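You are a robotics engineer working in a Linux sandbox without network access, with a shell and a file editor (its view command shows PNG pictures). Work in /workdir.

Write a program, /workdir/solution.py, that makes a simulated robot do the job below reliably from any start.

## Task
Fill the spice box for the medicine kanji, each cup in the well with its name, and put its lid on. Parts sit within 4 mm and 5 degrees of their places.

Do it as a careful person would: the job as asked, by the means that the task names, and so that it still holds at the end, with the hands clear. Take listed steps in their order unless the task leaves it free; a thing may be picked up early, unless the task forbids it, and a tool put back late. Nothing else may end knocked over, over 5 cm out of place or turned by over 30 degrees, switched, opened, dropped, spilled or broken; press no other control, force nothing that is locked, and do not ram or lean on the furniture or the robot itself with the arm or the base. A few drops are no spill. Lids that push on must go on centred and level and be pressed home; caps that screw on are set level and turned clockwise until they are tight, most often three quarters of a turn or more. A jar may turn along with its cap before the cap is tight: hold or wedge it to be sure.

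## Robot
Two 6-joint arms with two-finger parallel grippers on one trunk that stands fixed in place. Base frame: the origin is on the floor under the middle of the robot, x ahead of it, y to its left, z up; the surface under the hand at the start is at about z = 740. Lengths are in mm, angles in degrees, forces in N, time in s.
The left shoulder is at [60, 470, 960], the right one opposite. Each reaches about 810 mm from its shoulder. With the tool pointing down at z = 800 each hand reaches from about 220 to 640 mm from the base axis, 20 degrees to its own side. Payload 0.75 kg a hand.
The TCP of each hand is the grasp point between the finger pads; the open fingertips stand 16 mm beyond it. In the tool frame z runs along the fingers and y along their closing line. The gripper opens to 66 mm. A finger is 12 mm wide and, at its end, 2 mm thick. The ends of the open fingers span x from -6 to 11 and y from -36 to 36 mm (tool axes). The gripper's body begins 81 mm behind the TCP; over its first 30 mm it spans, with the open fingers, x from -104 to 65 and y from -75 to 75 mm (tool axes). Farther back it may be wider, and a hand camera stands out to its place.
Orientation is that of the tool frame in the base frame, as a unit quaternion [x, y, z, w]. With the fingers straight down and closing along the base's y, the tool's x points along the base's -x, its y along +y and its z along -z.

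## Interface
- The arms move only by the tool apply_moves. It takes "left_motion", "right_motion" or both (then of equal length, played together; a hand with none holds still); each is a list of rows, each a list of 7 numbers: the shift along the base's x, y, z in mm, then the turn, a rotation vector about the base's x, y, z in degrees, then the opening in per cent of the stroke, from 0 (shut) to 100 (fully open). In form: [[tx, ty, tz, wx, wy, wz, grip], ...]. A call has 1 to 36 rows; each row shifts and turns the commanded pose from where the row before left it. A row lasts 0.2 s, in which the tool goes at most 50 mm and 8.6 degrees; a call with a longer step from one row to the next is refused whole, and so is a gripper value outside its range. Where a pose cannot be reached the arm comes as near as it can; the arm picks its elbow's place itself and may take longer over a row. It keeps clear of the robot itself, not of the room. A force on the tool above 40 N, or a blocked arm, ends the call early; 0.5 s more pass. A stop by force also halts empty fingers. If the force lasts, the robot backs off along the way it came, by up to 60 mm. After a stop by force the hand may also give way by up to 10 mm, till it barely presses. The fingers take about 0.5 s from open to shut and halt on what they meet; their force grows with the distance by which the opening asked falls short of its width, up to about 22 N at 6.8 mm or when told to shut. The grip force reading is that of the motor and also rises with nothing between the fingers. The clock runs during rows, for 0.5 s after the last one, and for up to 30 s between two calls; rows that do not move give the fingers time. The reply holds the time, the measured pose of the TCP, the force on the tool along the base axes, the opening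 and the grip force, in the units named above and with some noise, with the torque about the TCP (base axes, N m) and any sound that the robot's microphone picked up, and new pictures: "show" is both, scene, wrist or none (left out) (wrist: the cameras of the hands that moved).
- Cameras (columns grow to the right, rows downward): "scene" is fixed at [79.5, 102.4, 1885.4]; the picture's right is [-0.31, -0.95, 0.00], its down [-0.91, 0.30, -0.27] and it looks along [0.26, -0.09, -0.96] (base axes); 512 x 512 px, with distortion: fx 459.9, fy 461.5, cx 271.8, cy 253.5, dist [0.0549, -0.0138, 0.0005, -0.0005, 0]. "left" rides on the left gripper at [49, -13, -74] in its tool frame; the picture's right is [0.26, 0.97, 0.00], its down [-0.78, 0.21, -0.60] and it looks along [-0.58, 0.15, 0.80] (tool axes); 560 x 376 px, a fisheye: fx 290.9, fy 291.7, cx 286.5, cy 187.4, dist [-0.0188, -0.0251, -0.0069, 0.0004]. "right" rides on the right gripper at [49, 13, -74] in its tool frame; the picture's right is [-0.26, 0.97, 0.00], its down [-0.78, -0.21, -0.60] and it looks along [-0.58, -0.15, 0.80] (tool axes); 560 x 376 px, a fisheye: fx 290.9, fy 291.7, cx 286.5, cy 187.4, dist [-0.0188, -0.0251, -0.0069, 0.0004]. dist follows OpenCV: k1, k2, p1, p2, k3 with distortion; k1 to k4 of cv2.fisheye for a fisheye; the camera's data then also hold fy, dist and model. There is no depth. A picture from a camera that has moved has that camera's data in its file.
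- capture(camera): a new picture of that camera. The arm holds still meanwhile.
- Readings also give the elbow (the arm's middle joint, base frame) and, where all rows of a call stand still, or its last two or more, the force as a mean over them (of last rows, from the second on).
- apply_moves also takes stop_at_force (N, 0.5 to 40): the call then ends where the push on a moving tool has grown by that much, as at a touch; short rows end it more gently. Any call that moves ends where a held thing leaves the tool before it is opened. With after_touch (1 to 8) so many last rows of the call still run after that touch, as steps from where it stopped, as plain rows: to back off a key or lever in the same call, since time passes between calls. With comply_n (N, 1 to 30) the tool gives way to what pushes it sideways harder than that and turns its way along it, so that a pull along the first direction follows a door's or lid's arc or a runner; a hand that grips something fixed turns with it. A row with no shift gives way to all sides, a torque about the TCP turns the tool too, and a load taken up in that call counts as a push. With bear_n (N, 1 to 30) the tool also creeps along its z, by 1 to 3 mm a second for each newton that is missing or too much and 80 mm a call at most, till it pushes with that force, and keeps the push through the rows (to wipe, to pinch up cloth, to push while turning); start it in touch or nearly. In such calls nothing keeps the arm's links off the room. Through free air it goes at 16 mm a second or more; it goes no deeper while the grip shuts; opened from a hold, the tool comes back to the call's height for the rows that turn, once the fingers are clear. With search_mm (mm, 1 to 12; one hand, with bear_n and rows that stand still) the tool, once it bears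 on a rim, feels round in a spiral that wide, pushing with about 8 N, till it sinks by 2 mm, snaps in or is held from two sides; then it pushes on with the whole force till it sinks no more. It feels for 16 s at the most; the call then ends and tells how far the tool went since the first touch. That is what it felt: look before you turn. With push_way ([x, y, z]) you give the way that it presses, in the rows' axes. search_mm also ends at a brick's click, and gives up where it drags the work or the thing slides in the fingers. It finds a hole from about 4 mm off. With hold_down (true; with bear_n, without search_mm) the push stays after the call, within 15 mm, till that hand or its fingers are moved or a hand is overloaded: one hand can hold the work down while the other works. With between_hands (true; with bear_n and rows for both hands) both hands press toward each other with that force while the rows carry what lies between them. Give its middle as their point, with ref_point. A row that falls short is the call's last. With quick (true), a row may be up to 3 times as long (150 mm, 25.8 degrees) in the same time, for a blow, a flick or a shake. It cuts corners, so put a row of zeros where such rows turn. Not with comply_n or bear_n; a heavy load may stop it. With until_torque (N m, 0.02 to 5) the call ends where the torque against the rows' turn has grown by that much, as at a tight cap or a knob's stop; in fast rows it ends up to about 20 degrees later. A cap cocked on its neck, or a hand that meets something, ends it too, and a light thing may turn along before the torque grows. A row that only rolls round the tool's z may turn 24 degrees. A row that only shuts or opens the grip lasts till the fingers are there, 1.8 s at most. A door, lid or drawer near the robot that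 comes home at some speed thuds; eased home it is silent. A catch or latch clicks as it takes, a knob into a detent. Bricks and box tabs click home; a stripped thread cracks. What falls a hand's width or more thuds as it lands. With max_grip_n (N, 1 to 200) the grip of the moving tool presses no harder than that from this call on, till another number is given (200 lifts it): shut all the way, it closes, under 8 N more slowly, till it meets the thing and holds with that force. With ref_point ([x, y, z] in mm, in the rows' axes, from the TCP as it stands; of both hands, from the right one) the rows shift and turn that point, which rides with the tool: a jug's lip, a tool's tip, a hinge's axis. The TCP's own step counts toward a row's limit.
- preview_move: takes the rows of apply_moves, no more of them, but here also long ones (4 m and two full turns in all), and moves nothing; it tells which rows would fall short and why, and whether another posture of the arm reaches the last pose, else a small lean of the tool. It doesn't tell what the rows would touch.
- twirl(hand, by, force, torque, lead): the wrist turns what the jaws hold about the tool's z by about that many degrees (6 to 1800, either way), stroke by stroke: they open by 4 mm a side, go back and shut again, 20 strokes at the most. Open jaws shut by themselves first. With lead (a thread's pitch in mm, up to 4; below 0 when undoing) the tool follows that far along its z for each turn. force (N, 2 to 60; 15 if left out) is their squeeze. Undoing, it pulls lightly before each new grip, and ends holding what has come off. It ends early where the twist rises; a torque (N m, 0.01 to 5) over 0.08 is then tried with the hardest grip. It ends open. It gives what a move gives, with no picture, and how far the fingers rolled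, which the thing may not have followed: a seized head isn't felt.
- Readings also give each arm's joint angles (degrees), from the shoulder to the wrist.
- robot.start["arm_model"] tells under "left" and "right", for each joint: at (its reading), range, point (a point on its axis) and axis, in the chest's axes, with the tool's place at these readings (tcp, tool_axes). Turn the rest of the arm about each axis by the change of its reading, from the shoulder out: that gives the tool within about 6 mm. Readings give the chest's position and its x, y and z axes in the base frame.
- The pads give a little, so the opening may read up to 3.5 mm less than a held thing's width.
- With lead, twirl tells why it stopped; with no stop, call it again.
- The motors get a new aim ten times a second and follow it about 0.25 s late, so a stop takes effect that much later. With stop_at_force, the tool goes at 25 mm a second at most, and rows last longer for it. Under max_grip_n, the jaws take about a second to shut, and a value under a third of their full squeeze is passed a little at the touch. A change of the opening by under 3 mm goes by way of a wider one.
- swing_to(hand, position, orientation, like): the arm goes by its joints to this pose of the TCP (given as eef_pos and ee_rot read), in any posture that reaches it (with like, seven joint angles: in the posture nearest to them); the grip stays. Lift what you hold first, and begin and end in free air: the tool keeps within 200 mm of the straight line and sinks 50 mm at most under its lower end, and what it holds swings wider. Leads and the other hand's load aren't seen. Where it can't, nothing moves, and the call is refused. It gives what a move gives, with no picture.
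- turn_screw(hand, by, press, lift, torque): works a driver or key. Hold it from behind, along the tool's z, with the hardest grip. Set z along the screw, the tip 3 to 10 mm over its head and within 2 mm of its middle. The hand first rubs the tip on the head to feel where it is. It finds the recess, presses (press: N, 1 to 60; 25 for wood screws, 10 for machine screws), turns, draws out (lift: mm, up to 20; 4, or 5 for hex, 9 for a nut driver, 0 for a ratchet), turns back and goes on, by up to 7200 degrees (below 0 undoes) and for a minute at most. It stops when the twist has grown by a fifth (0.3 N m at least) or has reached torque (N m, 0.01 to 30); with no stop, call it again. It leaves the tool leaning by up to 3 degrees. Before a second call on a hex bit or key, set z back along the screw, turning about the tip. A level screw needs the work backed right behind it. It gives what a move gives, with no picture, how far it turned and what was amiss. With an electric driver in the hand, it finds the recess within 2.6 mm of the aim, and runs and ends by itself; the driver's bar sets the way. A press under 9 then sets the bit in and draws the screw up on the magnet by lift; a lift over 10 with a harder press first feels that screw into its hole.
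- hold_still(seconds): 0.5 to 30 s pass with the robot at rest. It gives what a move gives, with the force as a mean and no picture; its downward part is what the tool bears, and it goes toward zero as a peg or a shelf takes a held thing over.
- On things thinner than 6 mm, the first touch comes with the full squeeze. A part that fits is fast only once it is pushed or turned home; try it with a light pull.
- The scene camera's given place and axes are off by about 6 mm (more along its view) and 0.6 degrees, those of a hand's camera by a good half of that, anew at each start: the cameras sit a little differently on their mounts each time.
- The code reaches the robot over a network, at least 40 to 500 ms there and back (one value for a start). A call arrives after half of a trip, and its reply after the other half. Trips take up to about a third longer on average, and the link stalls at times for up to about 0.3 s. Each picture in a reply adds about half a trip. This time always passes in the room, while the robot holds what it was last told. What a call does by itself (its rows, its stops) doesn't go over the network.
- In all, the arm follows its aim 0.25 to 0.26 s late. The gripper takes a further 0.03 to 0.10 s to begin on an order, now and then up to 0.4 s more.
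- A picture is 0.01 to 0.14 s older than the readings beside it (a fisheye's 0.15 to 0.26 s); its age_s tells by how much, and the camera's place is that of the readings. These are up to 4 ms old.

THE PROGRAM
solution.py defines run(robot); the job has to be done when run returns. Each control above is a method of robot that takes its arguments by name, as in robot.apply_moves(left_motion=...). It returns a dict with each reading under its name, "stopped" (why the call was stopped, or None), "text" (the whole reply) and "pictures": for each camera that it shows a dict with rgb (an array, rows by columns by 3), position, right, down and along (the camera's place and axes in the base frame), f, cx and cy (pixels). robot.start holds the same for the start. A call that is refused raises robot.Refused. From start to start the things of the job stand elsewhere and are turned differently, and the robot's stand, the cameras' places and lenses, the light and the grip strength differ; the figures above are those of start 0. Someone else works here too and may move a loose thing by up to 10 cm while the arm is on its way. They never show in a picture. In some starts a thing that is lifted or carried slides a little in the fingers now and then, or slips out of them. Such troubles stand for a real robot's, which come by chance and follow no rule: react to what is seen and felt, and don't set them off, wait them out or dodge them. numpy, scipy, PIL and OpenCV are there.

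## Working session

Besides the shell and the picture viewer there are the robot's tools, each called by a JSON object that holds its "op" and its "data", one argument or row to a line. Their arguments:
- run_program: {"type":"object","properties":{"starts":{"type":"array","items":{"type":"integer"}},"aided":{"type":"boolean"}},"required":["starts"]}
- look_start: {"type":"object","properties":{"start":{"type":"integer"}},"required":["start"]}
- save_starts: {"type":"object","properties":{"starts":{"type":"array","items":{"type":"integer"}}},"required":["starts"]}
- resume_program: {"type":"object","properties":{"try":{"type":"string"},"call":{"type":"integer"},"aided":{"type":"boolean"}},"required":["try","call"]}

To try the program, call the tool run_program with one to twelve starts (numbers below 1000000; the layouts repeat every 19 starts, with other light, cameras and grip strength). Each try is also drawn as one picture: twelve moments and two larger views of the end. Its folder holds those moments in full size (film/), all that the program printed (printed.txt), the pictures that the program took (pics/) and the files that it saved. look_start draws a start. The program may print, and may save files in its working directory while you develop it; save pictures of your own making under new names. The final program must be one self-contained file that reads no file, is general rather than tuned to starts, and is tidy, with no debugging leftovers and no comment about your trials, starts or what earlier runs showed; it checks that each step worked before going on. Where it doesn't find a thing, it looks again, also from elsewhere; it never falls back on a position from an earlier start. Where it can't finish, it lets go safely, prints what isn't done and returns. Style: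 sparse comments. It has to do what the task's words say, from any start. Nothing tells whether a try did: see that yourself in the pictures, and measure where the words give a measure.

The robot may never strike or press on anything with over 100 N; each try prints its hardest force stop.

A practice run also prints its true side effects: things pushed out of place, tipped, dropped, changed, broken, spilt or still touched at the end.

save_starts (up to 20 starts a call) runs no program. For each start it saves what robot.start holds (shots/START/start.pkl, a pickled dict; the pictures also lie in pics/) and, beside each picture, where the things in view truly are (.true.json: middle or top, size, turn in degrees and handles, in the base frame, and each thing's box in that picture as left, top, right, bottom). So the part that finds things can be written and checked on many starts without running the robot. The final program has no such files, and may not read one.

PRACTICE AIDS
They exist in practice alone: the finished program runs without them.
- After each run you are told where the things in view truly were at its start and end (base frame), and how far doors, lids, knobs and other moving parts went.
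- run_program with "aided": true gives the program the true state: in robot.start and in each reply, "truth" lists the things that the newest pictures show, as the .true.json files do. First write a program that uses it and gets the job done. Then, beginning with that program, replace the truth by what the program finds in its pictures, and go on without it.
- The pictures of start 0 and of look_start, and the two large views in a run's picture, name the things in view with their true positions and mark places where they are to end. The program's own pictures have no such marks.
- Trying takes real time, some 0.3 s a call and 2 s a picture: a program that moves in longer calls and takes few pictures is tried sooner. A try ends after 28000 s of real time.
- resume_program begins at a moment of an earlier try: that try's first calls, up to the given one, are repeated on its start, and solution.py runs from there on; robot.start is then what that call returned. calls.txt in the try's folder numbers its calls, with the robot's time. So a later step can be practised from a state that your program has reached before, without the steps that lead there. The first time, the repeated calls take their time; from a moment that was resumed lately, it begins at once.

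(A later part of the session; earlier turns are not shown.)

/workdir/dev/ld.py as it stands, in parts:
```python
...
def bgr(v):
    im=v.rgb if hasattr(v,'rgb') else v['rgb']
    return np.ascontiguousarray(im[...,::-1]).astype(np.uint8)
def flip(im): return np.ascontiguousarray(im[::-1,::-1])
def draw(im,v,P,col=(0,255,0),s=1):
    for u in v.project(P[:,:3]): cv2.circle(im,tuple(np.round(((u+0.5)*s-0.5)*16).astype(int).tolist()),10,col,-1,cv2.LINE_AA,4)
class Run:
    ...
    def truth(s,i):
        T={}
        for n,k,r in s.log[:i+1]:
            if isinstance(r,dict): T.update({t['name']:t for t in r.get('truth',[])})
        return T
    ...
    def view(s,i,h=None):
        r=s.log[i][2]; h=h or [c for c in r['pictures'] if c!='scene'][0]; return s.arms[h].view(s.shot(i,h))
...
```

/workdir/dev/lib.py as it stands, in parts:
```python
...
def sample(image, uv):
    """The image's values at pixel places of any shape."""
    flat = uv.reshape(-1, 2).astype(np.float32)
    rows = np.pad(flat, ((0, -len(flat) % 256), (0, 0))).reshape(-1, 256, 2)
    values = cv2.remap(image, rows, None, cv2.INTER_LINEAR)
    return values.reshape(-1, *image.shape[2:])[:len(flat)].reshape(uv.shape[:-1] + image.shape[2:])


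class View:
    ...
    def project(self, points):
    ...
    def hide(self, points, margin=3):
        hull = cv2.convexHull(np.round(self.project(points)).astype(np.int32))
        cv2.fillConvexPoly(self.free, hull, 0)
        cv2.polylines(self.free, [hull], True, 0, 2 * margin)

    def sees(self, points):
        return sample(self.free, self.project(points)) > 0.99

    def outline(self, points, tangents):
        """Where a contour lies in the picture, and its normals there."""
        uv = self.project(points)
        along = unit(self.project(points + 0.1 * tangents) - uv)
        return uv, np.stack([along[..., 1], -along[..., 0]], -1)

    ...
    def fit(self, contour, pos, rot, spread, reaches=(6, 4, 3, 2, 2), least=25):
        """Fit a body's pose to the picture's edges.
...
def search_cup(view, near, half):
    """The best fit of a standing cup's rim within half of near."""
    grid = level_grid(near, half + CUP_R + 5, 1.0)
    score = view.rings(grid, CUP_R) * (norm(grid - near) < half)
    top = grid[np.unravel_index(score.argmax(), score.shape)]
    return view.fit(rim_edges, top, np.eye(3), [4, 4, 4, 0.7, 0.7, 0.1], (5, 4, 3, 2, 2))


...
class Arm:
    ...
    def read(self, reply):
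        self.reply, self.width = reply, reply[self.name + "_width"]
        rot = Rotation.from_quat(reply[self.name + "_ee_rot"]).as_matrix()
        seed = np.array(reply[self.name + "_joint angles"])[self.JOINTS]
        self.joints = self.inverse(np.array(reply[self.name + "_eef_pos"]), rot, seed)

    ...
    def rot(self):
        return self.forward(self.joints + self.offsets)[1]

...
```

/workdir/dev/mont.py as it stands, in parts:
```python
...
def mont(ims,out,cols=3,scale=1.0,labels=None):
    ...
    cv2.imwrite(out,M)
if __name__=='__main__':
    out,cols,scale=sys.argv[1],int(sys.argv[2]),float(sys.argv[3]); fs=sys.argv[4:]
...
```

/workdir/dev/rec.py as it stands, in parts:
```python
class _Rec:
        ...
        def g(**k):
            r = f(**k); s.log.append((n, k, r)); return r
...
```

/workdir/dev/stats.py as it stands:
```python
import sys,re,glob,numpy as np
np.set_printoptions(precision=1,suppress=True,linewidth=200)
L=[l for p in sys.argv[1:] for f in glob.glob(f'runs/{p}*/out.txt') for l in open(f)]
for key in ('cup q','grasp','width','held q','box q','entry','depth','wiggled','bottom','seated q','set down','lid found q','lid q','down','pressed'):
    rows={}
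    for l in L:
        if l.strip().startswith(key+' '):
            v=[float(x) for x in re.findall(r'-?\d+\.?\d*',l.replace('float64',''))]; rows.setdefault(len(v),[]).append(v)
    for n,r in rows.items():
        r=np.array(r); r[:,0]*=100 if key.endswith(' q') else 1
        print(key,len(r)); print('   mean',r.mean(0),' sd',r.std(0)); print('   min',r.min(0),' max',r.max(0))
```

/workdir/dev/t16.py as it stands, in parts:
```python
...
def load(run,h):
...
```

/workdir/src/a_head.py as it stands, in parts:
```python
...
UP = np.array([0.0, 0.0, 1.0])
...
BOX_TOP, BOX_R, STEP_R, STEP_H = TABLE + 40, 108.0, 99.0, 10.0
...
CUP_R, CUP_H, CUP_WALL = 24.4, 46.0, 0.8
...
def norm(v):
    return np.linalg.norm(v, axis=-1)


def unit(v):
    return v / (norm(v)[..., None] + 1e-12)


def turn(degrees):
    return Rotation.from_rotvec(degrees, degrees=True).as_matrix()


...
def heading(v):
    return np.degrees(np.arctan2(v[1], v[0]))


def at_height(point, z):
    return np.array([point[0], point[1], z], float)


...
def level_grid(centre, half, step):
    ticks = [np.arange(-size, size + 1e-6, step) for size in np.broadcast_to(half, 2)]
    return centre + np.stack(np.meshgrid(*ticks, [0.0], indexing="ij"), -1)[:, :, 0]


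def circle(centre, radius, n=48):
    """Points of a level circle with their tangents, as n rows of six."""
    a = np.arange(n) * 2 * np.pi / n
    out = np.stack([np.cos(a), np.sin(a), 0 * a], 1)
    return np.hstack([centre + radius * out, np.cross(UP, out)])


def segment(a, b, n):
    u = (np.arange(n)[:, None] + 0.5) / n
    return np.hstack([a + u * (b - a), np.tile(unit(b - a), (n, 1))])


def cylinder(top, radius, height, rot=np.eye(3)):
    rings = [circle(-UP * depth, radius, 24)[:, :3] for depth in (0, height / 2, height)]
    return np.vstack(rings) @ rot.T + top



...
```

{"op": "run_program", "data": {
  "starts": [3,7,8,13],
  "aided": true
}}

```text
start 3: the program ran to its end; ended at 330 s after 155 calls; force stops 0; side effects: none; picture: runs/013_start3/film.png
truly, at the start (base frame, mm): spice box middle [418.0, -58.0, 760.0], turned 95.0 degrees; turmeric cup middle [293.0, 307.0, 767.0], turned -8.0 degrees; cumin cup middle [414.0, 335.0, 767.0], turned 62.0 degrees; cress cup middle [590.0, 388.0, 763.0], turned 121.0 degrees; ginger cup middle [295.0, 153.0, 767.0], turned -91.0 degrees; pepper cup middle [612.0, 254.0, 763.0], turned 108.0 degrees; fenugreek cup middle [475.0, 252.0, 767.0], turned -39.0 degrees; cardamom cup middle [402.0, 437.0, 763.0], turned -9.0 degrees; spice box lid middle [401.0, -375.0, 775.0], turned 20.0 degrees; mustard cup middle [302.0, 237.0, 767.0], turned -98.0 degrees; chilli cup middle [387.0, 231.0, 767.0], turned -105.0 degrees; cream tray middle [387.0, 231.0, 745.0], turned -95.0 degrees; leaflet middle [682.0, -20.0, 873.0], turned -92.0 degrees
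truly, at the end (base frame, mm): spice box middle [418.0, -58.0, 760.0], turned 95.0 degrees; turmeric cup middle [418.0, -58.0, 776.0], turned -36.0 degrees; cumin cup middle [567.0, 158.0, 763.0], turned 160.0 degrees; cress cup middle [476.0, 328.0, 769.0], turned -52.0 degrees; ginger cup middle [362.0, -97.0, 776.0], turned -81.0 degrees; pepper cup middle [437.0, 161.0, 767.0], turned 154.0 degrees; fenugreek cup middle [442.0, 411.0, 763.0], turned -19.0 degrees; cardamom cup middle [401.0, 438.0, 763.0], turned -8.0 degrees; spice box lid middle [401.0, -375.0, 775.0], turned 20.0 degrees; chilli cup middle [386.0, 228.0, 767.0], turned -108.0 degrees; cream tray middle [386.0, 231.0, 745.0], turned -95.0 degrees; mustard cup middle [302.0, 238.0, 767.0], turned -98.0 degrees; leaflet middle [682.0, -20.0, 873.0], turned -92.0 degrees; paste cup middle [697.0, 265.0, 776.0], turned -90.0 degrees
  width 47.2
the left arm stopped in row 8 (left hand): the held thing left the tool; the commanded pose is now the measured one

start 7: the program ran to its end; ended at 337 s after 152 calls; force stops 0; side effects: none; picture: runs/013_start7/film.png
truly, at the start (base frame, mm): spice box middle [471.0, -152.0, 760.0], turned -92.0 degrees; turmeric cup middle [518.0, 366.0, 763.0], turned 178.0 degrees; cumin cup middle [356.0, 217.0, 767.0], turned 117.0 degrees; cress cup middle [327.0, 359.0, 763.0], turned -144.0 degrees; ginger cup middle [337.0, 51.0, 767.0], turned -164.0 degrees; pepper cup middle [505.0, 185.0, 767.0], turned -17.0 degrees; fenugreek cup middle [485.0, 38.0, 767.0], turned 116.0 degrees; cardamom cup middle [432.0, 211.0, 767.0], turned -75.0 degrees; spice box lid middle [517.0, -507.0, 775.0], turned 20.0 degrees;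 mustard cup middle [352.0, 121.0, 767.0], turned -89.0 degrees; chilli cup middle [437.0, 126.0, 767.0], turned -96.0 degrees; cream tray middle [437.0, 126.0, 745.0], turned -86.0 degrees
truly, at the end (base frame, mm): spice box middle [471.0, -152.0, 760.0], turned -92.0 degrees; turmeric cup middle [470.0, -152.0, 776.0], turned 104.0 degrees; cumin cup middle [483.0, 153.0, 769.0], turned -69.0 degrees; cress cup middle [327.0, 359.0, 763.0], turned -144.0 degrees; ginger cup middle [531.0, -120.0, 776.0], turned 172.0 degrees; pepper cup middle [545.0, 100.0, 767.0], turned 50.0 degrees; fenugreek cup middle [402.0, 19.0, 768.0], turned -136.0 degrees; cardamom cup middle [331.0, 79.0, 768.0], turned 162.0 degrees; spice box lid middle [517.0, -507.0, 775.0], turned 20.0 degrees; chilli cup middle [439.0, 124.0, 767.0], turned -96.0 degrees; cream tray middle [437.0, 126.0, 745.0], turned -86.0 degrees; mustard cup middle [351.0, 123.0, 767.0], turned -91.0 degrees; paste cup middle [747.0, 165.0, 776.0], turned -90.0 degrees; leaflet middle [739.0, -128.0, 873.0], turned -88.0 degrees; small cooker middle [832.0, 275.0, 794.0], turned -90.0 degrees
  grasp [ 8.7  3.4 20.3]
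the hand did not get round the chilli cup

start 8: the program ran to its end; ended at 299 s after 145 calls; force stops 0; side effects: none; picture: runs/013_start8/film.png
truly, at the start (base frame, mm): spice box middle [431.0, -176.0, 760.0], turned 92.0 degrees; turmeric cup middle [397.0, 42.0, 767.0], turned -93.0 degrees; cumin cup middle [292.0, 212.0, 767.0], turned -9.0 degrees; cress cup middle [605.0, 151.0, 763.0], turned -67.0 degrees; ginger cup middle [298.0, 43.0, 767.0], turned 40.0 degrees; pepper cup middle [419.0, 296.0, 763.0], turned 160.0 degrees; fenugreek cup middle [486.0, 129.0, 767.0], turned -115.0 degrees; cardamom cup middle [363.0, 212.0, 767.0], turned -102.0 degrees; spice box lid middle [458.0, -516.0, 775.0], turned -108.0 degrees; mustard cup middle [312.0, 127.0, 767.0], turned -93.0 degrees; chilli cup middle [397.0, 127.0, 767.0], turned -100.0 degrees; cream tray middle [397.0, 127.0, 745.0], turned -90.0 degrees; leaflet middle [677.0, -139.0, 873.0], turned -93.0 degrees
truly, at the end (base frame, mm): spice box middle [431.0, -176.0, 760.0], turned 92.0 degrees; turmeric cup middle [430.0, -176.0, 776.0], turned -111.0 degrees; cumin cup middle [290.0, 214.0, 767.0], turned -9.0 degrees; cress cup middle [442.0, 198.0, 767.0], turned -74.0 degrees; ginger cup middle [372.0, -212.0, 776.0], turned 15.0 degrees; pepper cup middle [458.0, 91.0, 767.0], turned 47.0 degrees; fenugreek cup middle [394.0, 233.0, 768.0], turned 51.0 degrees; cardamom cup middle [380.0, 40.0, 767.0], turned -122.0 degrees; spice box lid middle [458.0, -516.0, 775.0], turned -108.0 degrees; chilli cup middle [386.0, 28.0, 813.0], turned -107.0 degrees; mustard cup middle [309.0, 120.0, 767.0], turned -93.0 degrees; cream tray middle [397.0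, 127.0, 745.0], turned -90.0 degrees; leaflet middle [677.0, -139.0, 873.0], turned -93.0 degrees; paste cup middle [697.0, 165.0, 776.0], turned -90.0 degrees
  width 47.4
DROP chilli 5 ([386.0, 28.0, 813.0], 0, -107.0)

start 13: the program ran to its end; ended at 328 s after 147 calls; force stops 0; side effects: none; picture: runs/013_start13/film.png
truly, at the start (base frame, mm): spice box middle [408.0, -140.0, 760.0], turned -107.0 degrees; turmeric cup middle [397.0, 65.0, 767.0], turned -93.0 degrees; cumin cup middle [354.0, 225.0, 767.0], turned 27.0 degrees; cress cup middle [454.0, 226.0, 767.0], turned 1.0 degrees; ginger cup middle [312.0, 65.0, 767.0], turned -86.0 degrees; pepper cup middle [303.0, 350.0, 763.0], turned -108.0 degrees; fenugreek cup middle [423.0, 357.0, 763.0], turned 179.0 degrees; cardamom cup middle [503.0, 75.0, 767.0], turned 60.0 degrees; spice box lid middle [447.0, -509.0, 775.0], turned -74.0 degrees; mustard cup middle [312.0, 150.0, 767.0], turned -93.0 degrees; chilli cup middle [397.0, 150.0, 767.0], turned -100.0 degrees; cream tray middle [397.0, 150.0, 745.0], turned -90.0 degrees; leaflet middle [683.0, -119.0, 873.0], turned -91.0 degrees; paste cup middle [697.0, 165.0, 776.0], turned -90.0 degrees
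truly, at the end (base frame, mm): spice box middle [408.0, -140.0, 760.0], turned -107.0 degrees; turmeric cup middle [407.0, -140.0, 776.0], turned -108.0 degrees; cumin cup middle [477.0, 237.0, 767.0], turned 142.0 degrees; cress cup middle [347.0, 327.0, 763.0], turned 13.0 degrees; ginger cup middle [474.0, -124.0, 776.0], turned -111.0 degrees; pepper cup middle [302.0, 351.0, 763.0], turned -108.0 degrees; fenugreek cup middle [306.0, 209.0, 767.0], turned 134.0 degrees; cardamom cup middle [254.0, -94.0, 765.0], turned 38.0 degrees; spice box lid middle [447.0, -509.0, 775.0], turned -74.0 degrees; chilli cup middle [375.0, 3.0, 771.0], turned -113.0 degrees; mustard cup middle [312.0, 150.0, 767.0], turned -93.0 degrees; cream tray middle [397.0, 150.0, 745.0], turned -90.0 degrees; leaflet middle [683.0, -119.0, 873.0], turned -91.0 degrees; paste cup middle [697.0, 165.0, 776.0], turned -90.0 degrees
  width 47.8
DROP chilli 5 ([375.0, 3.0, 771.0], 27, -113.0)
```

```bash
cd /workdir; for s in 3 7 8 13; do echo == $s; grep -v "^  \|^cal\|^cups\|^box" runs/013_start$s/out.txt | cut -c1-110; done; python3 dev/stats.py 013 | grep -A2 "^grasp\|^entry\|^depth"; python3 - <<'E'
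import pickle,glob,numpy as np
np.set_printoptions(precision=2,suppress=True)
S={}
for d in sorted(glob.glob('runs/013_*')):
    log,notes=pickle.load(open(d+'/log.pkl','rb'))
    for (i,t,k),(i2,t2,k2) in zip(notes,notes[1:]):
        if t2=='close': S.setdefault(k['name'],[]).append(k2['seen'])
for n,v in S.items(): print(n,len(v),np.mean(v,0),np.std(v,0))
E
```

```text
== 3
chilli
mustard
turmeric
turmeric
ginger
DROP cress 0 ([476.0, 328.0, 769.0], 90, -52.0)
DROP cumin 1 ([567.0, 158.0, 763.0], 0, 160.0)
DROP fenugreek 3 ([442.0, 411.0, 763.0], 0, -19.0)
DROP pepper 4 ([437.0, 161.0, 767.0], 0, 154.0)
the left arm stopped in row 8 (left hand): the held thing left the tool; the commanded pose is now the measure
== 7
chilli
mustard
turmeric
turmeric
ginger
DROP cumin 1 ([498.0, 85.0, 768.0], 90, -94.0)
DROP cardamom 2 ([417.0, 53.0, 769.0], 90, -20.0)
DROP fenugreek 3 ([433.0, 48.0, 769.0], 90, -127.0)
DROP pepper 4 ([545.0, 100.0, 767.0], 0, 51.0)
the hand did not get round the chilli cup
== 8
chilli
mustard
turmeric
ginger
DROP cress 0 ([442.0, 198.0, 767.0], 0, -74.0)
DROP cardamom 2 ([380.0, 40.0, 767.0], 0, -122.0)
DROP fenugreek 3 ([394.0, 233.0, 768.0], 90, 51.0)
DROP pepper 4 ([459.0, 91.0, 767.0], 0, 47.0)
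DROP chilli 5 ([386.0, 28.0, 813.0], 0, -107.0)
== 13
chilli
mustard
turmeric
ginger
DROP cress 0 ([347.0, 327.0, 763.0], 0, 13.0)
DROP cumin 1 ([477.0, 237.0, 767.0], 0, 142.0)
DROP cardamom 2 ([254.0, -94.0, 765.0], 90, 38.0)
DROP fenugreek 3 ([306.0, 209.0, 767.0], 0, 134.0)
DROP chilli 5 ([375.0, 3.0, 771.0], 27, -113.0)
grasp 30
   mean [0.1 0.  0.9]  sd [1.7 0.8 3.7]
   min [-1.6 -0.9 -1.8]  max [ 8.7  3.4 20.3]
--
entry 8
   mean [-0.3  0.1  0.   0.  -0.  -0. ]  sd [0.5 0.4 1.  0.2 0.3 0.1]
   min [-0.8 -0.5 -1.4 -0.3 -0.4 -0.1]  max [0.5 0.9 2.5 0.2 0.3 0.3]
depth 8
   mean [-0.2  0.  -8.1 -0.8  0.2  1.5]  sd [0.4 0.5 1.9 1.3 2.6 0.4]
   min [ -0.8  -1.  -10.3  -3.   -3.1   1. ]  max [ 0.3  0.8 -3.5  0.8  6.4  2.4]
chilli 8 [ 0.95 -0.05  4.49  0.39] [0.06 0.04 0.11 0.09]
mustard 4 [0.19 0.   4.52 1.61] [0.05 0.04 0.09 0.03]
turmeric 6 [ 0.16 -0.74  5.34  0.38] [0.08 0.1  0.13 0.18]
ginger 4 [ 0.02 -0.06  5.46 -0.3 ] [0.02 0.04 0.07 0.43]
cress 3 [ 0.56 -0.12  4.42  1.09] [0.05 0.04 0.11 0.08]
cumin 3 [ 0.16 -0.26  4.86  1.38] [0.02 0.01 0.04 0.05]
cardamom 3 [-0.14 -0.46  5.13  2.28] [0.04 0.04 0.04 0.02]
fenugreek 4 [ 0.29 -0.59  4.94  1.47] [0.04 0.04 0.07 0.08]
pepper 3 [0.05 0.03 4.11 2.41] [0.06 0.05 0.12 0.04]
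```

```bash
cd /workdir; cat > dev/drops.py <<'E'
from ld import *
import glob
def drops(pat='runs/013_*'):
    for d in sorted(glob.glob(pat)):
        R=Run(d); sv=[];nr=[]
        for i,t,k in R.notes:
            if t=='survey': sv.append((i,k['arm']))
            if t=='near': nr.append((i,k['arm']))
            if t=='dropped':
                tr=k['truth'].get(k['name']+' cup')
                if tr and nr: yield dict(k,run=d[5:],R=R,t=tr,far=sv[-5:],near=nr[-3:],T=dict(R.truth(nr[-1][0])))
                nr=[]
E
cat > dev/u17.py <<'E'
from drops import *
ims=[];lab=[]
for D in drops():
    if D['t']['tilt']<5: continue
    c=np.array(D['T'][D['name']+' cup']['centre'])
    for i,h in D['near']:
        v=D['R'].view(i,h); u=v.project(c).astype(int); im=np.pad(bgr(v),((80,80),(80,80),(0,0)))[u[1]:u[1]+160,u[0]:u[0]+160]
        ims.append(cv2.resize(flip(im),(280,280),interpolation=cv2.INTER_CUBIC)); lab.append(D['run'][4:]+' '+D['name'])
    print(D['run'],D['name'],D['t']['centre'],c,D['t']['size'],D['t']['yaw'],D['t']['tilt'])
mont(ims,'v/a.png',6,1,lab)
E
python3 dev/u17.py
```

```text
013_start13 cardamom [254.0, -94.0, 765.0] [254. -94. 765.] [49.0, 49.0, 46.0] 38.0 90
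013_start13 chilli [375.0, 3.0, 771.0] [375.   3. 771.] [49.0, 49.0, 46.0] -113.0 27
013_start3 cress [476.0, 328.0, 769.0] [476. 328. 769.] [49.0, 49.0, 46.0] -52.0 90
013_start7 cumin [498.0, 85.0, 768.0] [498.  85. 768.] [49.0, 49.0, 46.0] -94.0 90
013_start7 cardamom [417.0, 53.0, 769.0] [417.  53. 769.] [49.0, 49.0, 46.0] -20.0 90
013_start7 fenugreek [433.0, 48.0, 769.0] [433.  48. 769.] [49.0, 49.0, 46.0] -127.0 90
013_start8 fenugreek [394.0, 233.0, 768.0] [394. 233. 768.] [49.0, 49.0, 46.0] 51.0 90
```

View /workdir/v/a.png

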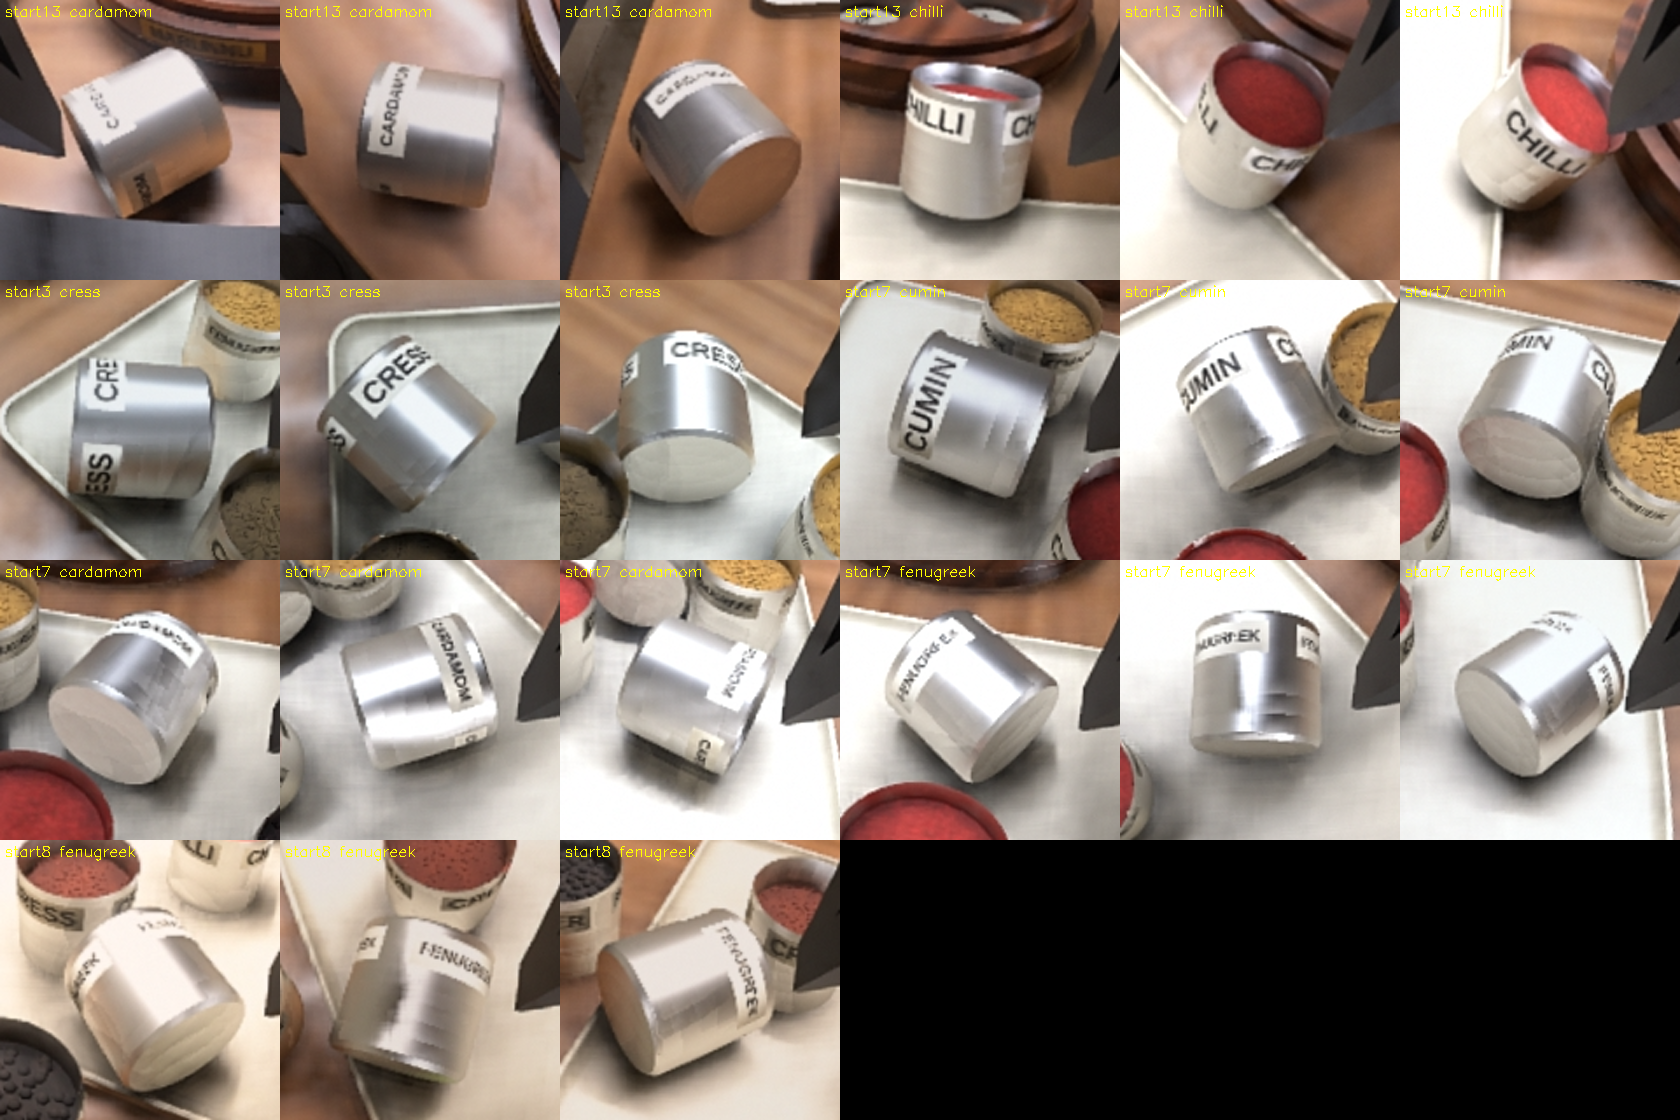

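```bash
cd /workdir; cat > dev/stray.py <<'E'
from drops import *
AXES = np.array([turn(UP * 360 * k / n) @ turn([0, tilt, 0]) @ UP
                 for tilt, n in ((0, 1), (20, 6), (42, 12), (66, 18), (90, 24)) for k in range(n if tilt < 90 else n // 2)])

def barrel_edges(axes, sight):
    axes = axes * np.sign(axes @ sight + 1e-9)[:, None]
    side = unit(np.cross(axes, sight + 1e-3))
    frames = np.stack([np.cross(side, axes), side, axes], 1)
    end, ring = CUP_H / 2 * UP, circle(np.zeros(3), CUP_R, 20)
    model = np.vstack([ring + np.r_[end, 0, 0, 0], ring[ring[:, 0] > 1] - np.r_[end, 0, 0, 0]]
                      + [segment([0, y, 0] - end, [0, y, 0] + end, 6) for y in (CUP_R, -CUP_R)])
    return model[:, :3] @ frames, model[:, 3:] @ frames

def edge_maps(view, slack, soft=0.015, power=6):
    gy, gx = np.gradient(view.tones, axis=(0, 1))
    xx, xy, yy = (gx * gx).sum(2), (gx * gy).sum(2), (gy * gy).sum(2)
    maps = []
    free=cv2.erode(view.free,np.ones((3,3)))
    for a in np.arange(12) * np.pi / 12:
        along = xx * np.cos(a) ** 2 + 2 * xy * np.cos(a) * np.sin(a) + yy * np.sin(a) ** 2
        m = ((along / (xx + yy + 1e-9)) ** power * (xx + yy) / (xx + yy + soft ** 2) * free).astype(np.float32)
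        m = cv2.GaussianBlur(cv2.dilate(m, cv2.getStructuringElement(cv2.MORPH_ELLIPSE,(2*slack+1,)*2)), (0, 0), slack*0.6)
        maps.append(m)
    maps = np.array(maps)
    return (maps - BETA*maps.mean(0)) * view.free
BETA=0.7
def search_fallen(views, places, step, slack=1, **k):
    """places: tile centres (on the supporting surface)"""
    maps = [edge_maps(v, slack, **k) for v in views]
    rest = CUP_R * norm(AXES[:, :2]) + CUP_H / 2 * AXES[:, 2]
    found = []
    for place in places:
        grid = level_grid(place + 27 * UP, 7 * step, step)
        total, weights = 0, 0.0
        for view, m in zip(views, maps):
            if not view.sees(grid).any(): continue
            middle = place + 27 * UP
            pts, tans = barrel_edges(AXES, view.pos - middle)
            uv, normals = view.outline(pts + middle + (rest - 27)[:, None, None] * UP, tans)
            bins = np.round(np.arctan2(normals[..., 1], normals[..., 0]) * 12 / np.pi).astype(int) % 12
            h, w = view.free.shape
            off = np.round(uv - view.project(middle)).astype(int) @ [1, w]
            cen = np.round(view.project(grid)).astype(int)
            ok = view.sees(grid)
            idx = (np.clip(cen, 0, [w-1,h-1]) @ [1, w])[..., None, None] + off
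            seen = view.free.take(idx[...,::4,::2], mode='clip').mean((-1,-2))*ok
            score = m.take(idx + bins * h * w, mode='clip').mean(-1) * (seen > 0.5)[...,None]
            score = ndimage.maximum_filter(score, (3, 3, 1)) * 0.6 + 0.4 * score
            wt=(300/norm(view.pos-middle))**2
            total = total + score*wt; weights = weights + seen * (seen > 0.5)*wt
        if np.ndim(total):
            s = (total / (weights[...,None] + 0.5))[1:-1,1:-1]; r, c, a = np.unravel_index(s.argmax(), s.shape)
            found.append((s.max(), grid[r+1, c+1] + (rest[a] - 27) * UP, AXES[a]))
    found.sort(key=lambda f: -f[0]); out = []
    for f in found:
        if all(norm(f[1] - g[1]) > 35 for g in out): out.append(f)
    return out
def cases():
    for D in drops():
        if D['t']['tilt']<5 and D['t']['centre'][2]<775: continue
        yield D
if __name__=='__main__':
  for D in cases():
    R=D['R']; views=[R.view(i,h) for i,h in D['far']]; T=R.truth(D['far'][-1][0]); c=np.array(T[D['name']+' cup']['centre'])
    for v in views:
        for n,t in T.items():
            if n.endswith(' cup') and n not in (D['name']+' cup','paste cup'):
                v.hide(cylinder(np.array(t['centre'])+23*UP,CUP_R+(2 if t['tilt']<5 else 8),CUP_H),2)
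    t0=time.time()
    places=level_grid(np.array([450,180,742.]),(234,416),52).reshape(-1,3)
    places=places[norm((places-D['box'])[:,:2])>BOX_R]
    out=search_fallen(views,places,4)
    rank=[k for k,f in enumerate(out) if norm((f[1]-c)[:2])<20]
    print(D['run'],D['name'],c,D['t']['tilt'],'rank',rank[:1],[ (round(float(out[k][0]),2),(out[k][1]-c).round().tolist(),out[k][2].round(1).tolist()) for k in rank[:1]],'others',[(round(float(f[0]),2),f[1][:2].round().tolist()) for k,f in enumerate(out[:4]) if k not in rank],'%.1fs'%(time.time()-t0))
E
python3 dev/stray.py
```

```text
013_start13 cardamom [254. -94. 765.] 90 rank [8] [(0.24, [6.0, 6.0, 9.0], [-0.2, 0.9, 0.4])] others [(0.47, [284.0, 176.0]), (0.46, [496.0, 260.0]), (0.38, [404.0, 332.0]), (0.37, [284.0, 140.0])] 3.7s
013_start13 chilli [375.   3. 771.] 27 rank [4] [(0.28, [1.0, 5.0, 1.0], [-0.2, -0.3, 0.9])] others [(0.43, [284.0, 236.0]), (0.42, [496.0, 260.0]), (0.4, [288.0, 132.0]), (0.35, [496.0, 216.0])] 3.6s
013_start3 cress [476. 328. 769.] 90 rank [] [] others [(0.43, [272.0, 244.0]), (0.36, [444.0, 336.0]), (0.31, [384.0, 404.0]), (0.3, [480.0, 224.0])] 3.4s
013_start7 cumin [498.  85. 768.] 90 rank [1] [(0.31, [2.0, -5.0, -2.0], [1.0, 0.0, 0.0])] others [(0.31, [452.0, 240.0]), (0.3, [348.0, 336.0]), (0.28, [204.0, 376.0])] 3.8s
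013_start7 cardamom [417.  53. 769.] 90 rank [12] [(0.21, [7.0, -13.0, 6.0], [-0.0, -0.7, 0.7])] others [(0.3, [348.0, 336.0]), (0.27, [236.0, 0.0]), (0.27, [208.0, 384.0]), (0.26, [228.0, 428.0])] 3.8s
013_start7 fenugreek [433.  48. 769.] 90 rank [16] [(0.21, [-9.0, 4.0, -4.0], [0.0, 0.0, 1.0])] others [(0.35, [292.0, 76.0]), (0.33, [204.0, 372.0]), (0.29, [356.0, 344.0]), (0.27, [240.0, -20.0])] 3.7s
013_start8 fenugreek [394. 233. 768.] 90 rank [4] [(0.34, [-6.0, 3.0, -2.0], [-0.7, 0.7, 0.0])] others [(0.52, [272.0, 240.0]), (0.38, [328.0, 212.0]), (0.37, [292.0, 92.0]), (0.35, [384.0, 312.0])] 3.9s
013_start8 chilli [386.  28. 813.] 0 rank [] [] others [(0.56, [272.0, 240.0]), (0.42, [484.0, 108.0]), (0.4, [488.0, 68.0]), (0.33, [280.0, 144.0])] 4.7s
```

```bash
cd /workdir; cat > dev/u18.py <<'E'
from stray import *
Ds=list(cases()); ims=[]
for k in (2,6):
    D=Ds[k]; R=D['R']; views=[R.view(i,h) for i,h in D['far']]; T=R.truth(D['far'][-1][0])
    for v in views[2:]:
        im=bgr(v)
        for n,t in T.items():
            if n.endswith(' cup'): draw(im,v,circle(np.array(t['centre'])+23*UP,CUP_R,24))
        ims.append(flip(im))
    print(R.cal['left']['box'],T['spice box']['centre'])
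mont(ims,'v/a.png',3,1)
E
python3 dev/u18.py
```

```text
[420.29 -56.6  780.  ] [418.0, -58.0, 760.0]
[ 427.   -171.63  780.  ] [431.0, -176.0, 760.0]
```

View /workdir/v/a.png

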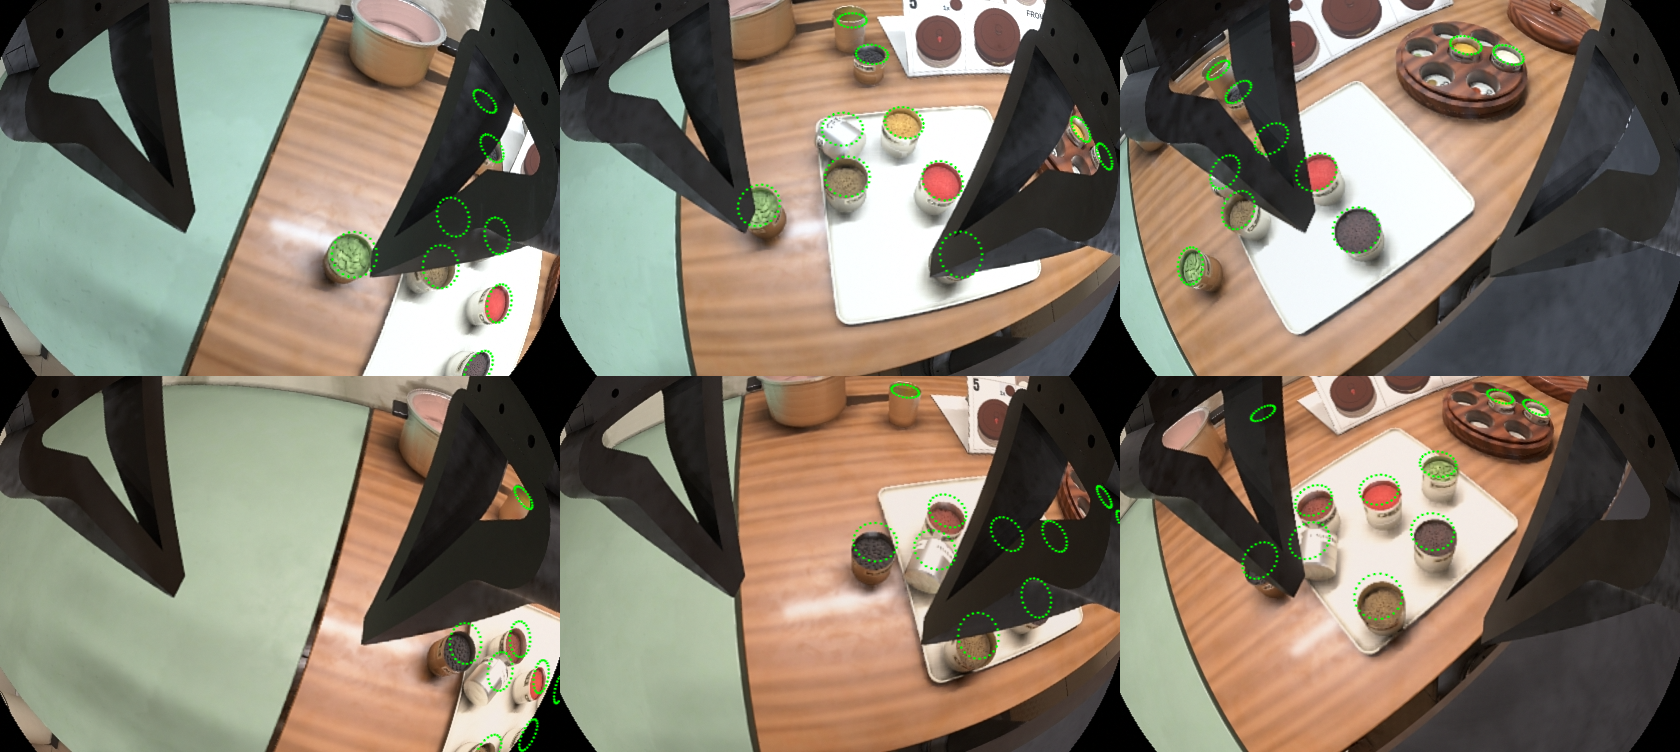

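```bash
cd /workdir; cat > dev/u19.py <<'E'
from stray import *
def axis_rot(a):
    return turn(UP*heading(a))@turn([0,np.degrees(np.arccos(np.clip(a[2],-1,1))),0])
def barrel(eye):
    p,t=barrel_edges2(UP[None],eye); return np.hstack([p[0],t[0]])
def barrel_edges2(axes, sight):
    axes = axes * np.sign(axes @ sight + 1e-9)[:, None]
    side = unit(np.cross(axes, sight + 1e-3))
    frames = np.stack([np.cross(side, axes), side, axes], 1)
    end, ring = CUP_H / 2 * UP, circle(np.zeros(3), CUP_R, 60)
    x=CUP_R**2/max(norm(sight[:2]),30); y=np.sqrt(CUP_R**2-x*x)
    near=ring if abs(sight[2])>CUP_H/2 else ring[ring[:,0]>x]
    model = np.vstack([near + np.r_[end, 0, 0, 0], ring[ring[:, 0] > x] - np.r_[end, 0, 0, 0]]
                      + [segment([x, s, 0] - end*0.9, [x, s, 0] + end*0.9, 16) for s in (y, -y)])
    return model[:, :3] @ frames, model[:, 3:] @ frames
def hide_known(v,T,but):
    for n,t in T.items():
        if n.endswith(' cup') and n not in (but+' cup','paste cup'):
            top=np.array(t['centre'])+23*UP
            if t['tilt']<5 and v.sees(top[None])[0]:
                f=search_cup(v,top,14)
                if f.quality>0.5: top=f.pos
            v.hide(cylinder(top,CUP_R+(1 if t['tilt']<5 else 8),CUP_H),2)
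if __name__=='__main__':
  for D in cases():
    R=D['R']; T=D['T']; c=np.array(T[D['name']+' cup']['centre'])
    for i,h in D['near']:
        v=R.view(i,h); hide_known(v,T,D['name']); t0=time.time()
        places=level_grid(at_height(c,742)+[11,17,0],156,39).reshape(-1,3)
        places=places[norm((places-D['box'])[:,:2])>BOX_R]
        out=search_fallen([v],places,3,2)[:8]; res=[]
        for s,p,a in out:
            f=v.fit(barrel,p,axis_rot(a),[4,4,3,6,6,6],(7,5,4,3,2,2),110); res.append((f.quality,s,f))
        good=[k for k,r in enumerate(res) if norm((r[2].pos-c)[:2])<15]
        print(D['run'][4:],D['name'],D['t']['tilt'],good[:1],[('%.2f %.2f'%res[k][:2],(res[k][2].pos-c).round().tolist(),res[k][2].rot[:,2].round(2).tolist()) for k in good[:1]],'others q %.2f s %.2f'%(max(r[0] for k,r in enumerate(res) if k not in good),max(r[1] for k,r in enumerate(res) if k not in good)),'%.1fs'%(time.time()-t0))
E
python3 dev/u19.py
```

```text
start13 cardamom 90 [] [] others q 0.56 s 1.19 1.0s
start13 cardamom 90 [6] [('0.67 0.32', [5.0, -2.0, -2.0], [-0.62, 0.79, -0.02])] others q 0.41 s 0.81 1.0s
start13 cardamom 90 [7] [('0.80 0.36', [5.0, -1.0, -3.0], [-0.6, 0.8, -0.03])] others q 0.58 s 1.19 1.0s
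start13 chilli 27 [] [] others q 0.45 s 0.71 0.9s
start13 chilli 27 [6] [('0.66 0.35', [4.0, -1.0, 0.0], [-0.04, -0.32, 0.95])] others q 0.31 s 0.87 0.8s
start13 chilli 27 [6] [('0.34 0.29', [2.0, 0.0, 2.0], [0.68, 0.64, 0.37])] others q 0.40 s 0.95 0.7s
start3 cress 90 [] [] others q 0.66 s 1.28 0.8s
start3 cress 90 [7] [('0.48 0.32', [14.0, -1.0, 5.0], [0.92, -0.01, 0.4])] others q 0.38 s 0.61 0.8s
start3 cress 90 [] [] others q 0.30 s 0.58 0.8s
start7 cumin 90 [1] [('0.19 1.12', [-6.0, 0.0, 7.0], [0.01, 0.66, 0.75])] others q 0.58 s 1.26 0.7s
start7 cumin 90 [] [] others q 0.55 s 0.85 0.8s
start7 cumin 90 [] [] others q 0.37 s 0.80 0.8s
start7 cardamom 90 [] [] others q 0.50 s 0.86 0.7s
start7 cardamom 90 [] [] others q 0.35 s 0.82 0.7s
start7 cardamom 90 [] [] others q 0.31 s 0.87 0.7s
start7 fenugreek 90 [7] [('0.84 0.35', [2.0, -1.0, -2.0], [-0.8, 0.59, -0.02])] others q 0.35 s 0.72 0.7s
start7 fenugreek 90 [] [] others q 0.60 s 0.66 0.8s
start7 fenugreek 90 [] [] others q 0.55 s 0.89 0.7s
start8 fenugreek 90 [4] [('0.35 0.73', [5.0, 1.0, 5.0], [-0.57, -0.75, 0.34])] others q 0.56 s 0.93 0.9s
start8 fenugreek 90 [] [] others q 0.55 s 0.92 1.2s
start8 fenugreek 90 [] [] others q 0.50 s 1.01 0.9s
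start8 chilli 0 [] [] others q 0.33 s 0.66 0.7s
start8 chilli 0 [] [] others q 0.41 s 0.55 0.7s
start8 chilli 0 [] [] others q 0.46 s 0.70 0.7s
```

```bash
cd /workdir; python3 - <<'E'
s=open('dev/stray.py').read()
s=s.replace("score = ndimage.maximum_filter(score, (3, 3, 1)) * 0.6 + 0.4 * score","score = (ndimage.maximum_filter(score, (3, 3, 1)) * 0.6 + 0.4 * score) * (seen > 0.5)[...,None] if len(views)>1 else score")
open('dev/stray.py','w').write(s)
E
python3 dev/u19.py
```

```text
start13 cardamom 90 [1] [('0.73 0.42', [5.0, -1.0, -2.0], [-0.62, 0.78, -0.0])] others q 0.63 s 0.49 0.9s
start13 cardamom 90 [3] [('0.67 0.31', [5.0, -2.0, -2.0], [-0.62, 0.79, -0.02])] others q 0.50 s 0.41 0.9s
start13 cardamom 90 [1] [('0.39 0.34', [-4.0, -14.0, 12.0], [-0.89, 0.01, 0.46])] others q 0.59 s 0.39 0.8s
start13 chilli 27 [1] [('0.44 0.33', [4.0, -0.0, 1.0], [-0.04, -0.76, 0.65])] others q 0.64 s 0.35 0.6s
start13 chilli 27 [1] [('0.66 0.35', [4.0, -1.0, 0.0], [-0.04, -0.32, 0.95])] others q 0.59 s 0.40 0.6s
start13 chilli 27 [1] [('0.64 0.35', [5.0, -1.0, -2.0], [-0.11, -0.37, 0.92])] others q 0.58 s 0.35 0.6s
start3 cress 90 [2] [('0.88 0.35', [-1.0, 3.0, -3.0], [0.78, 0.63, 0.0])] others q 0.66 s 0.44 0.9s
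start3 cress 90 [] [] others q 0.59 s 0.38 0.8s
start3 cress 90 [0] [('0.69 0.35', [-2.0, 5.0, -3.0], [0.77, 0.64, -0.01])] others q 0.49 s 0.33 0.8s
start7 cumin 90 [0] [('0.17 0.38', [-4.0, 5.0, 7.0], [-0.0, 0.67, 0.74])] others q 0.56 s 0.37 0.7s
start7 cumin 90 [0] [('0.69 0.38', [2.0, -1.0, -1.0], [1.0, -0.07, 0.01])] others q 0.63 s 0.35 0.8s
start7 cumin 90 [0] [('0.72 0.45', [5.0, 0.0, -2.0], [1.0, -0.06, -0.02])] others q 0.63 s 0.40 0.7s
start7 cardamom 90 [1] [('0.43 0.37', [10.0, 5.0, 9.0], [-0.28, 0.71, 0.64])] others q 0.54 s 0.38 0.6s
start7 cardamom 90 [] [] others q 0.63 s 0.38 0.7s
start7 cardamom 90 [0] [('0.37 0.38', [4.0, 1.0, -2.0], [0.3, 0.95, 0.1])] others q 0.62 s 0.35 0.9s
start7 fenugreek 90 [0] [('0.84 0.35', [2.0, -1.0, -2.0], [-0.8, 0.59, -0.02])] others q 0.67 s 0.31 0.8s
start7 fenugreek 90 [4] [('0.67 0.30', [3.0, -2.0, -2.0], [-0.79, 0.61, -0.03])] others q 0.60 s 0.37 0.9s
start7 fenugreek 90 [0] [('0.80 0.41', [5.0, -1.0, -2.0], [-0.8, 0.6, 0.03])] others q 0.73 s 0.37 0.6s
start8 fenugreek 90 [1] [('0.71 0.42', [-7.0, 5.0, -2.0], [-0.77, 0.63, 0.03])] others q 0.56 s 0.43 0.7s
start8 fenugreek 90 [] [] others q 0.56 s 0.46 0.7s
start8 fenugreek 90 [1] [('0.69 0.33', [-7.0, 4.0, -2.0], [-0.77, 0.64, -0.01])] others q 0.55 s 0.38 0.7s
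start8 chilli 0 [] [] others q 0.62 s 0.40 0.9s
start8 chilli 0 [] [] others q 0.51 s 0.31 1.1s
start8 chilli 0 [] [] others q 0.46 s 0.35 1.0s
```

```bash
cd /workdir; cat > dev/u20.py <<'E'
from u19 import *
import stray
def lettering(view, pos, rot):
    """Change of brightness along the wall, by height."""
    a=np.radians(np.arange(0,360,3)); z=np.arange(-20,20.1,0.5)
    P=np.stack(np.broadcast_arrays(CUP_R*np.cos(a)[:,None],CUP_R*np.sin(a)[:,None],z[None]),-1)
    eye=(view.pos-pos)@rot; face=(unit(eye-P)[...,:2]*P[...,:2]).sum(-1)/CUP_R>0.45
    W=P@rot.T+pos; L=np.log(sample(view.rgb,view.project(W)).mean(-1)+10); ok=(face&view.sees(W))
    g=abs(L[:,4:]-2*L[:,2:-2]+L[:,:-4])*ok[:,2:-2]; z=z[2:-2]
    return np.array([(g[:,m].sum(),ok[:,2:-2][:,m].sum()) for m in (z<-7,abs(z)<4,z>7)])
def refine(views,p,rot):
    for spread,reaches in (([4,4,3,6,6,6],(7,5,4,3)),([2,2,1.5,2,2,2],(5,3,2,2))):
        fits=[v.fit(barrel,p,rot,spread,reaches,110) for v in views]
        w=np.array([f.quality**2+1e-6 for f in fits])
        p=np.average([f.pos for f in fits],0,w); rot=axis_rot(unit(np.average([f.rot[:,2] for f in fits],0,w)))
    return p,rot,[f.quality for f in fits]
if __name__=='__main__':
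  for D in cases():
    R=D['R']; T=D['T']; c=np.array(T[D['name']+' cup']['centre']); views=[]
    for i,h in D['near']:
        v=R.view(i,h); hide_known(v,T,D['name']); views.append(v)
    t0=time.time()
    places=level_grid(at_height(c,742)+[11,17,0],156,39).reshape(-1,3)
    places=places[norm((places-D['box'])[:,:2])>BOX_R]
    out=search_fallen(views,places,3,2)[:5]; res=[]
    print(D['run'][4:],D['name'],D['t']['tilt'],'%.1fs'%(time.time()-t0))
    for s,p,a in out[:3]:
        p,rot,q=refine(views,p,axis_rot(a)); l=sum(lettering(v,p,rot) for v in views)
        print('   %.2f'%s,(p-c).round(),rot[:,2],np.round(q,2),100*l[:,0]/(l[:,1]+1))
E
python3 dev/u20.py
```

```text
start13 cardamom 90 1.3s
   0.37 [ 5. -2. -3.] [-0.62  0.79  0.02] [0.75 0.67 0.81] [1.07 0.9  8.99]
   0.37 [ -65. -156.    9.] [ 0.87 -0.    0.49] [0.58 0.   0.  ] [2.09 1.55 1.39]
   0.35 [ -13. -117.    9.] [ 0.87 -0.    0.49] [0.29 0.03 0.  ] [0.61 0.74 0.98]
start13 chilli 27 1.3s
   0.39 [ 4. -1. -1.] [-0.04 -0.41  0.91] [0.89 0.67 0.61] [ 1.12  0.87 11.39]
   0.32 [-98.  80.   5.] [-0.67 -0.    0.74] [0.48 0.   0.04] [1.72 4.95 0.91]
   0.31 [109. 117.   4.] [0.74 0.01 0.67] [0.24 0.28 0.04] [0.19 2.07 1.34]
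start3 cress 90 1.6s
   0.36 [-2.  4. -3.] [ 0.78  0.62 -0.  ] [0.59 0.7  0.75] [ 1.52  0.9  24.62]
   0.34 [-58. 169.   7.] [-0.01  0.69  0.72] [0.   0.45 0.02] [1.03 2.26 2.14]
   0.34 [ 114. -149.    8.] [ 0.7  -0.02  0.71] [0.41 0.04 0.35] [5.87 5.58 2.36]
start7 cumin 90 1.6s
   0.45 [ 3. -1. -1.] [ 1.   -0.07  0.02] [0.53 0.69 0.71] [ 2.34  0.98 15.65]
   0.36 [ -54. -108.    5.] [ 0.05 -0.85  0.53] [0.07 0.47 0.21] [ 2.2   9.46 15.03]
   0.35 [-111.  181.    7.] [-0.04  0.67  0.74] [0.   0.   0.47] [0.7  0.86 0.74]
start7 cardamom 90 1.6s
   0.39 [ 2. -1. -1.] [ 0.35  0.94 -0.  ] [0.71 0.63 0.53] [11.56  1.27  1.38]
   0.38 [-100.   39.    6.] [-0.72 -0.    0.7 ] [0.56 0.01 0.02] [ 1.22 11.64  1.05]
   0.36 [142.  20.   7.] [ 0.62 -0.    0.78] [0.22 0.01 0.12] [ 2.42 12.39  2.32]
start7 fenugreek 90 1.4s
   0.39 [ 3. -2. -2.] [-0.79  0.61  0.02] [0.82 0.67 0.8 ] [9.79 0.84 2.51]
   0.34 [-59. -26.   6.] [ 0.05 -0.92  0.39] [0.04 0.2  0.48] [0.73 1.47 1.4 ]
   0.34 [-58. -77.   4.] [ 0.06 -0.91  0.42] [0.14 0.18 0.27] [0.95 1.25 6.03]
start8 fenugreek 90 1.6s
   0.43 [-133.   12.    7.] [-0.69  0.    0.72] [0.24 0.   0.  ] [9.88 3.52 1.06]
   0.38 [-7.  5. -2.] [-0.77  0.63  0.01] [0.73 0.67 0.69] [10.14  1.14  1.76]
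   0.37 [ 71. -80.   8.] [0.71 0.   0.71] [0.56 0.39 0.  ] [0.29 0.32 0.77]
start8 chilli 0 1.6s
   0.40 [-126.   61.  -38.] [-0.72  0.    0.7 ] [0.23 0.   0.  ] [13.3   1.32  1.08]
   0.27 [148.  21. -40.] [0.63 0.01 0.77] [0.32 0.14 0.68] [ 5.69 10.15  6.32]
   0.27 [-125.   24.  -38.] [-0.72 -0.    0.7 ] [0.54 0.   0.  ] [10.66  1.13  0.99]
```

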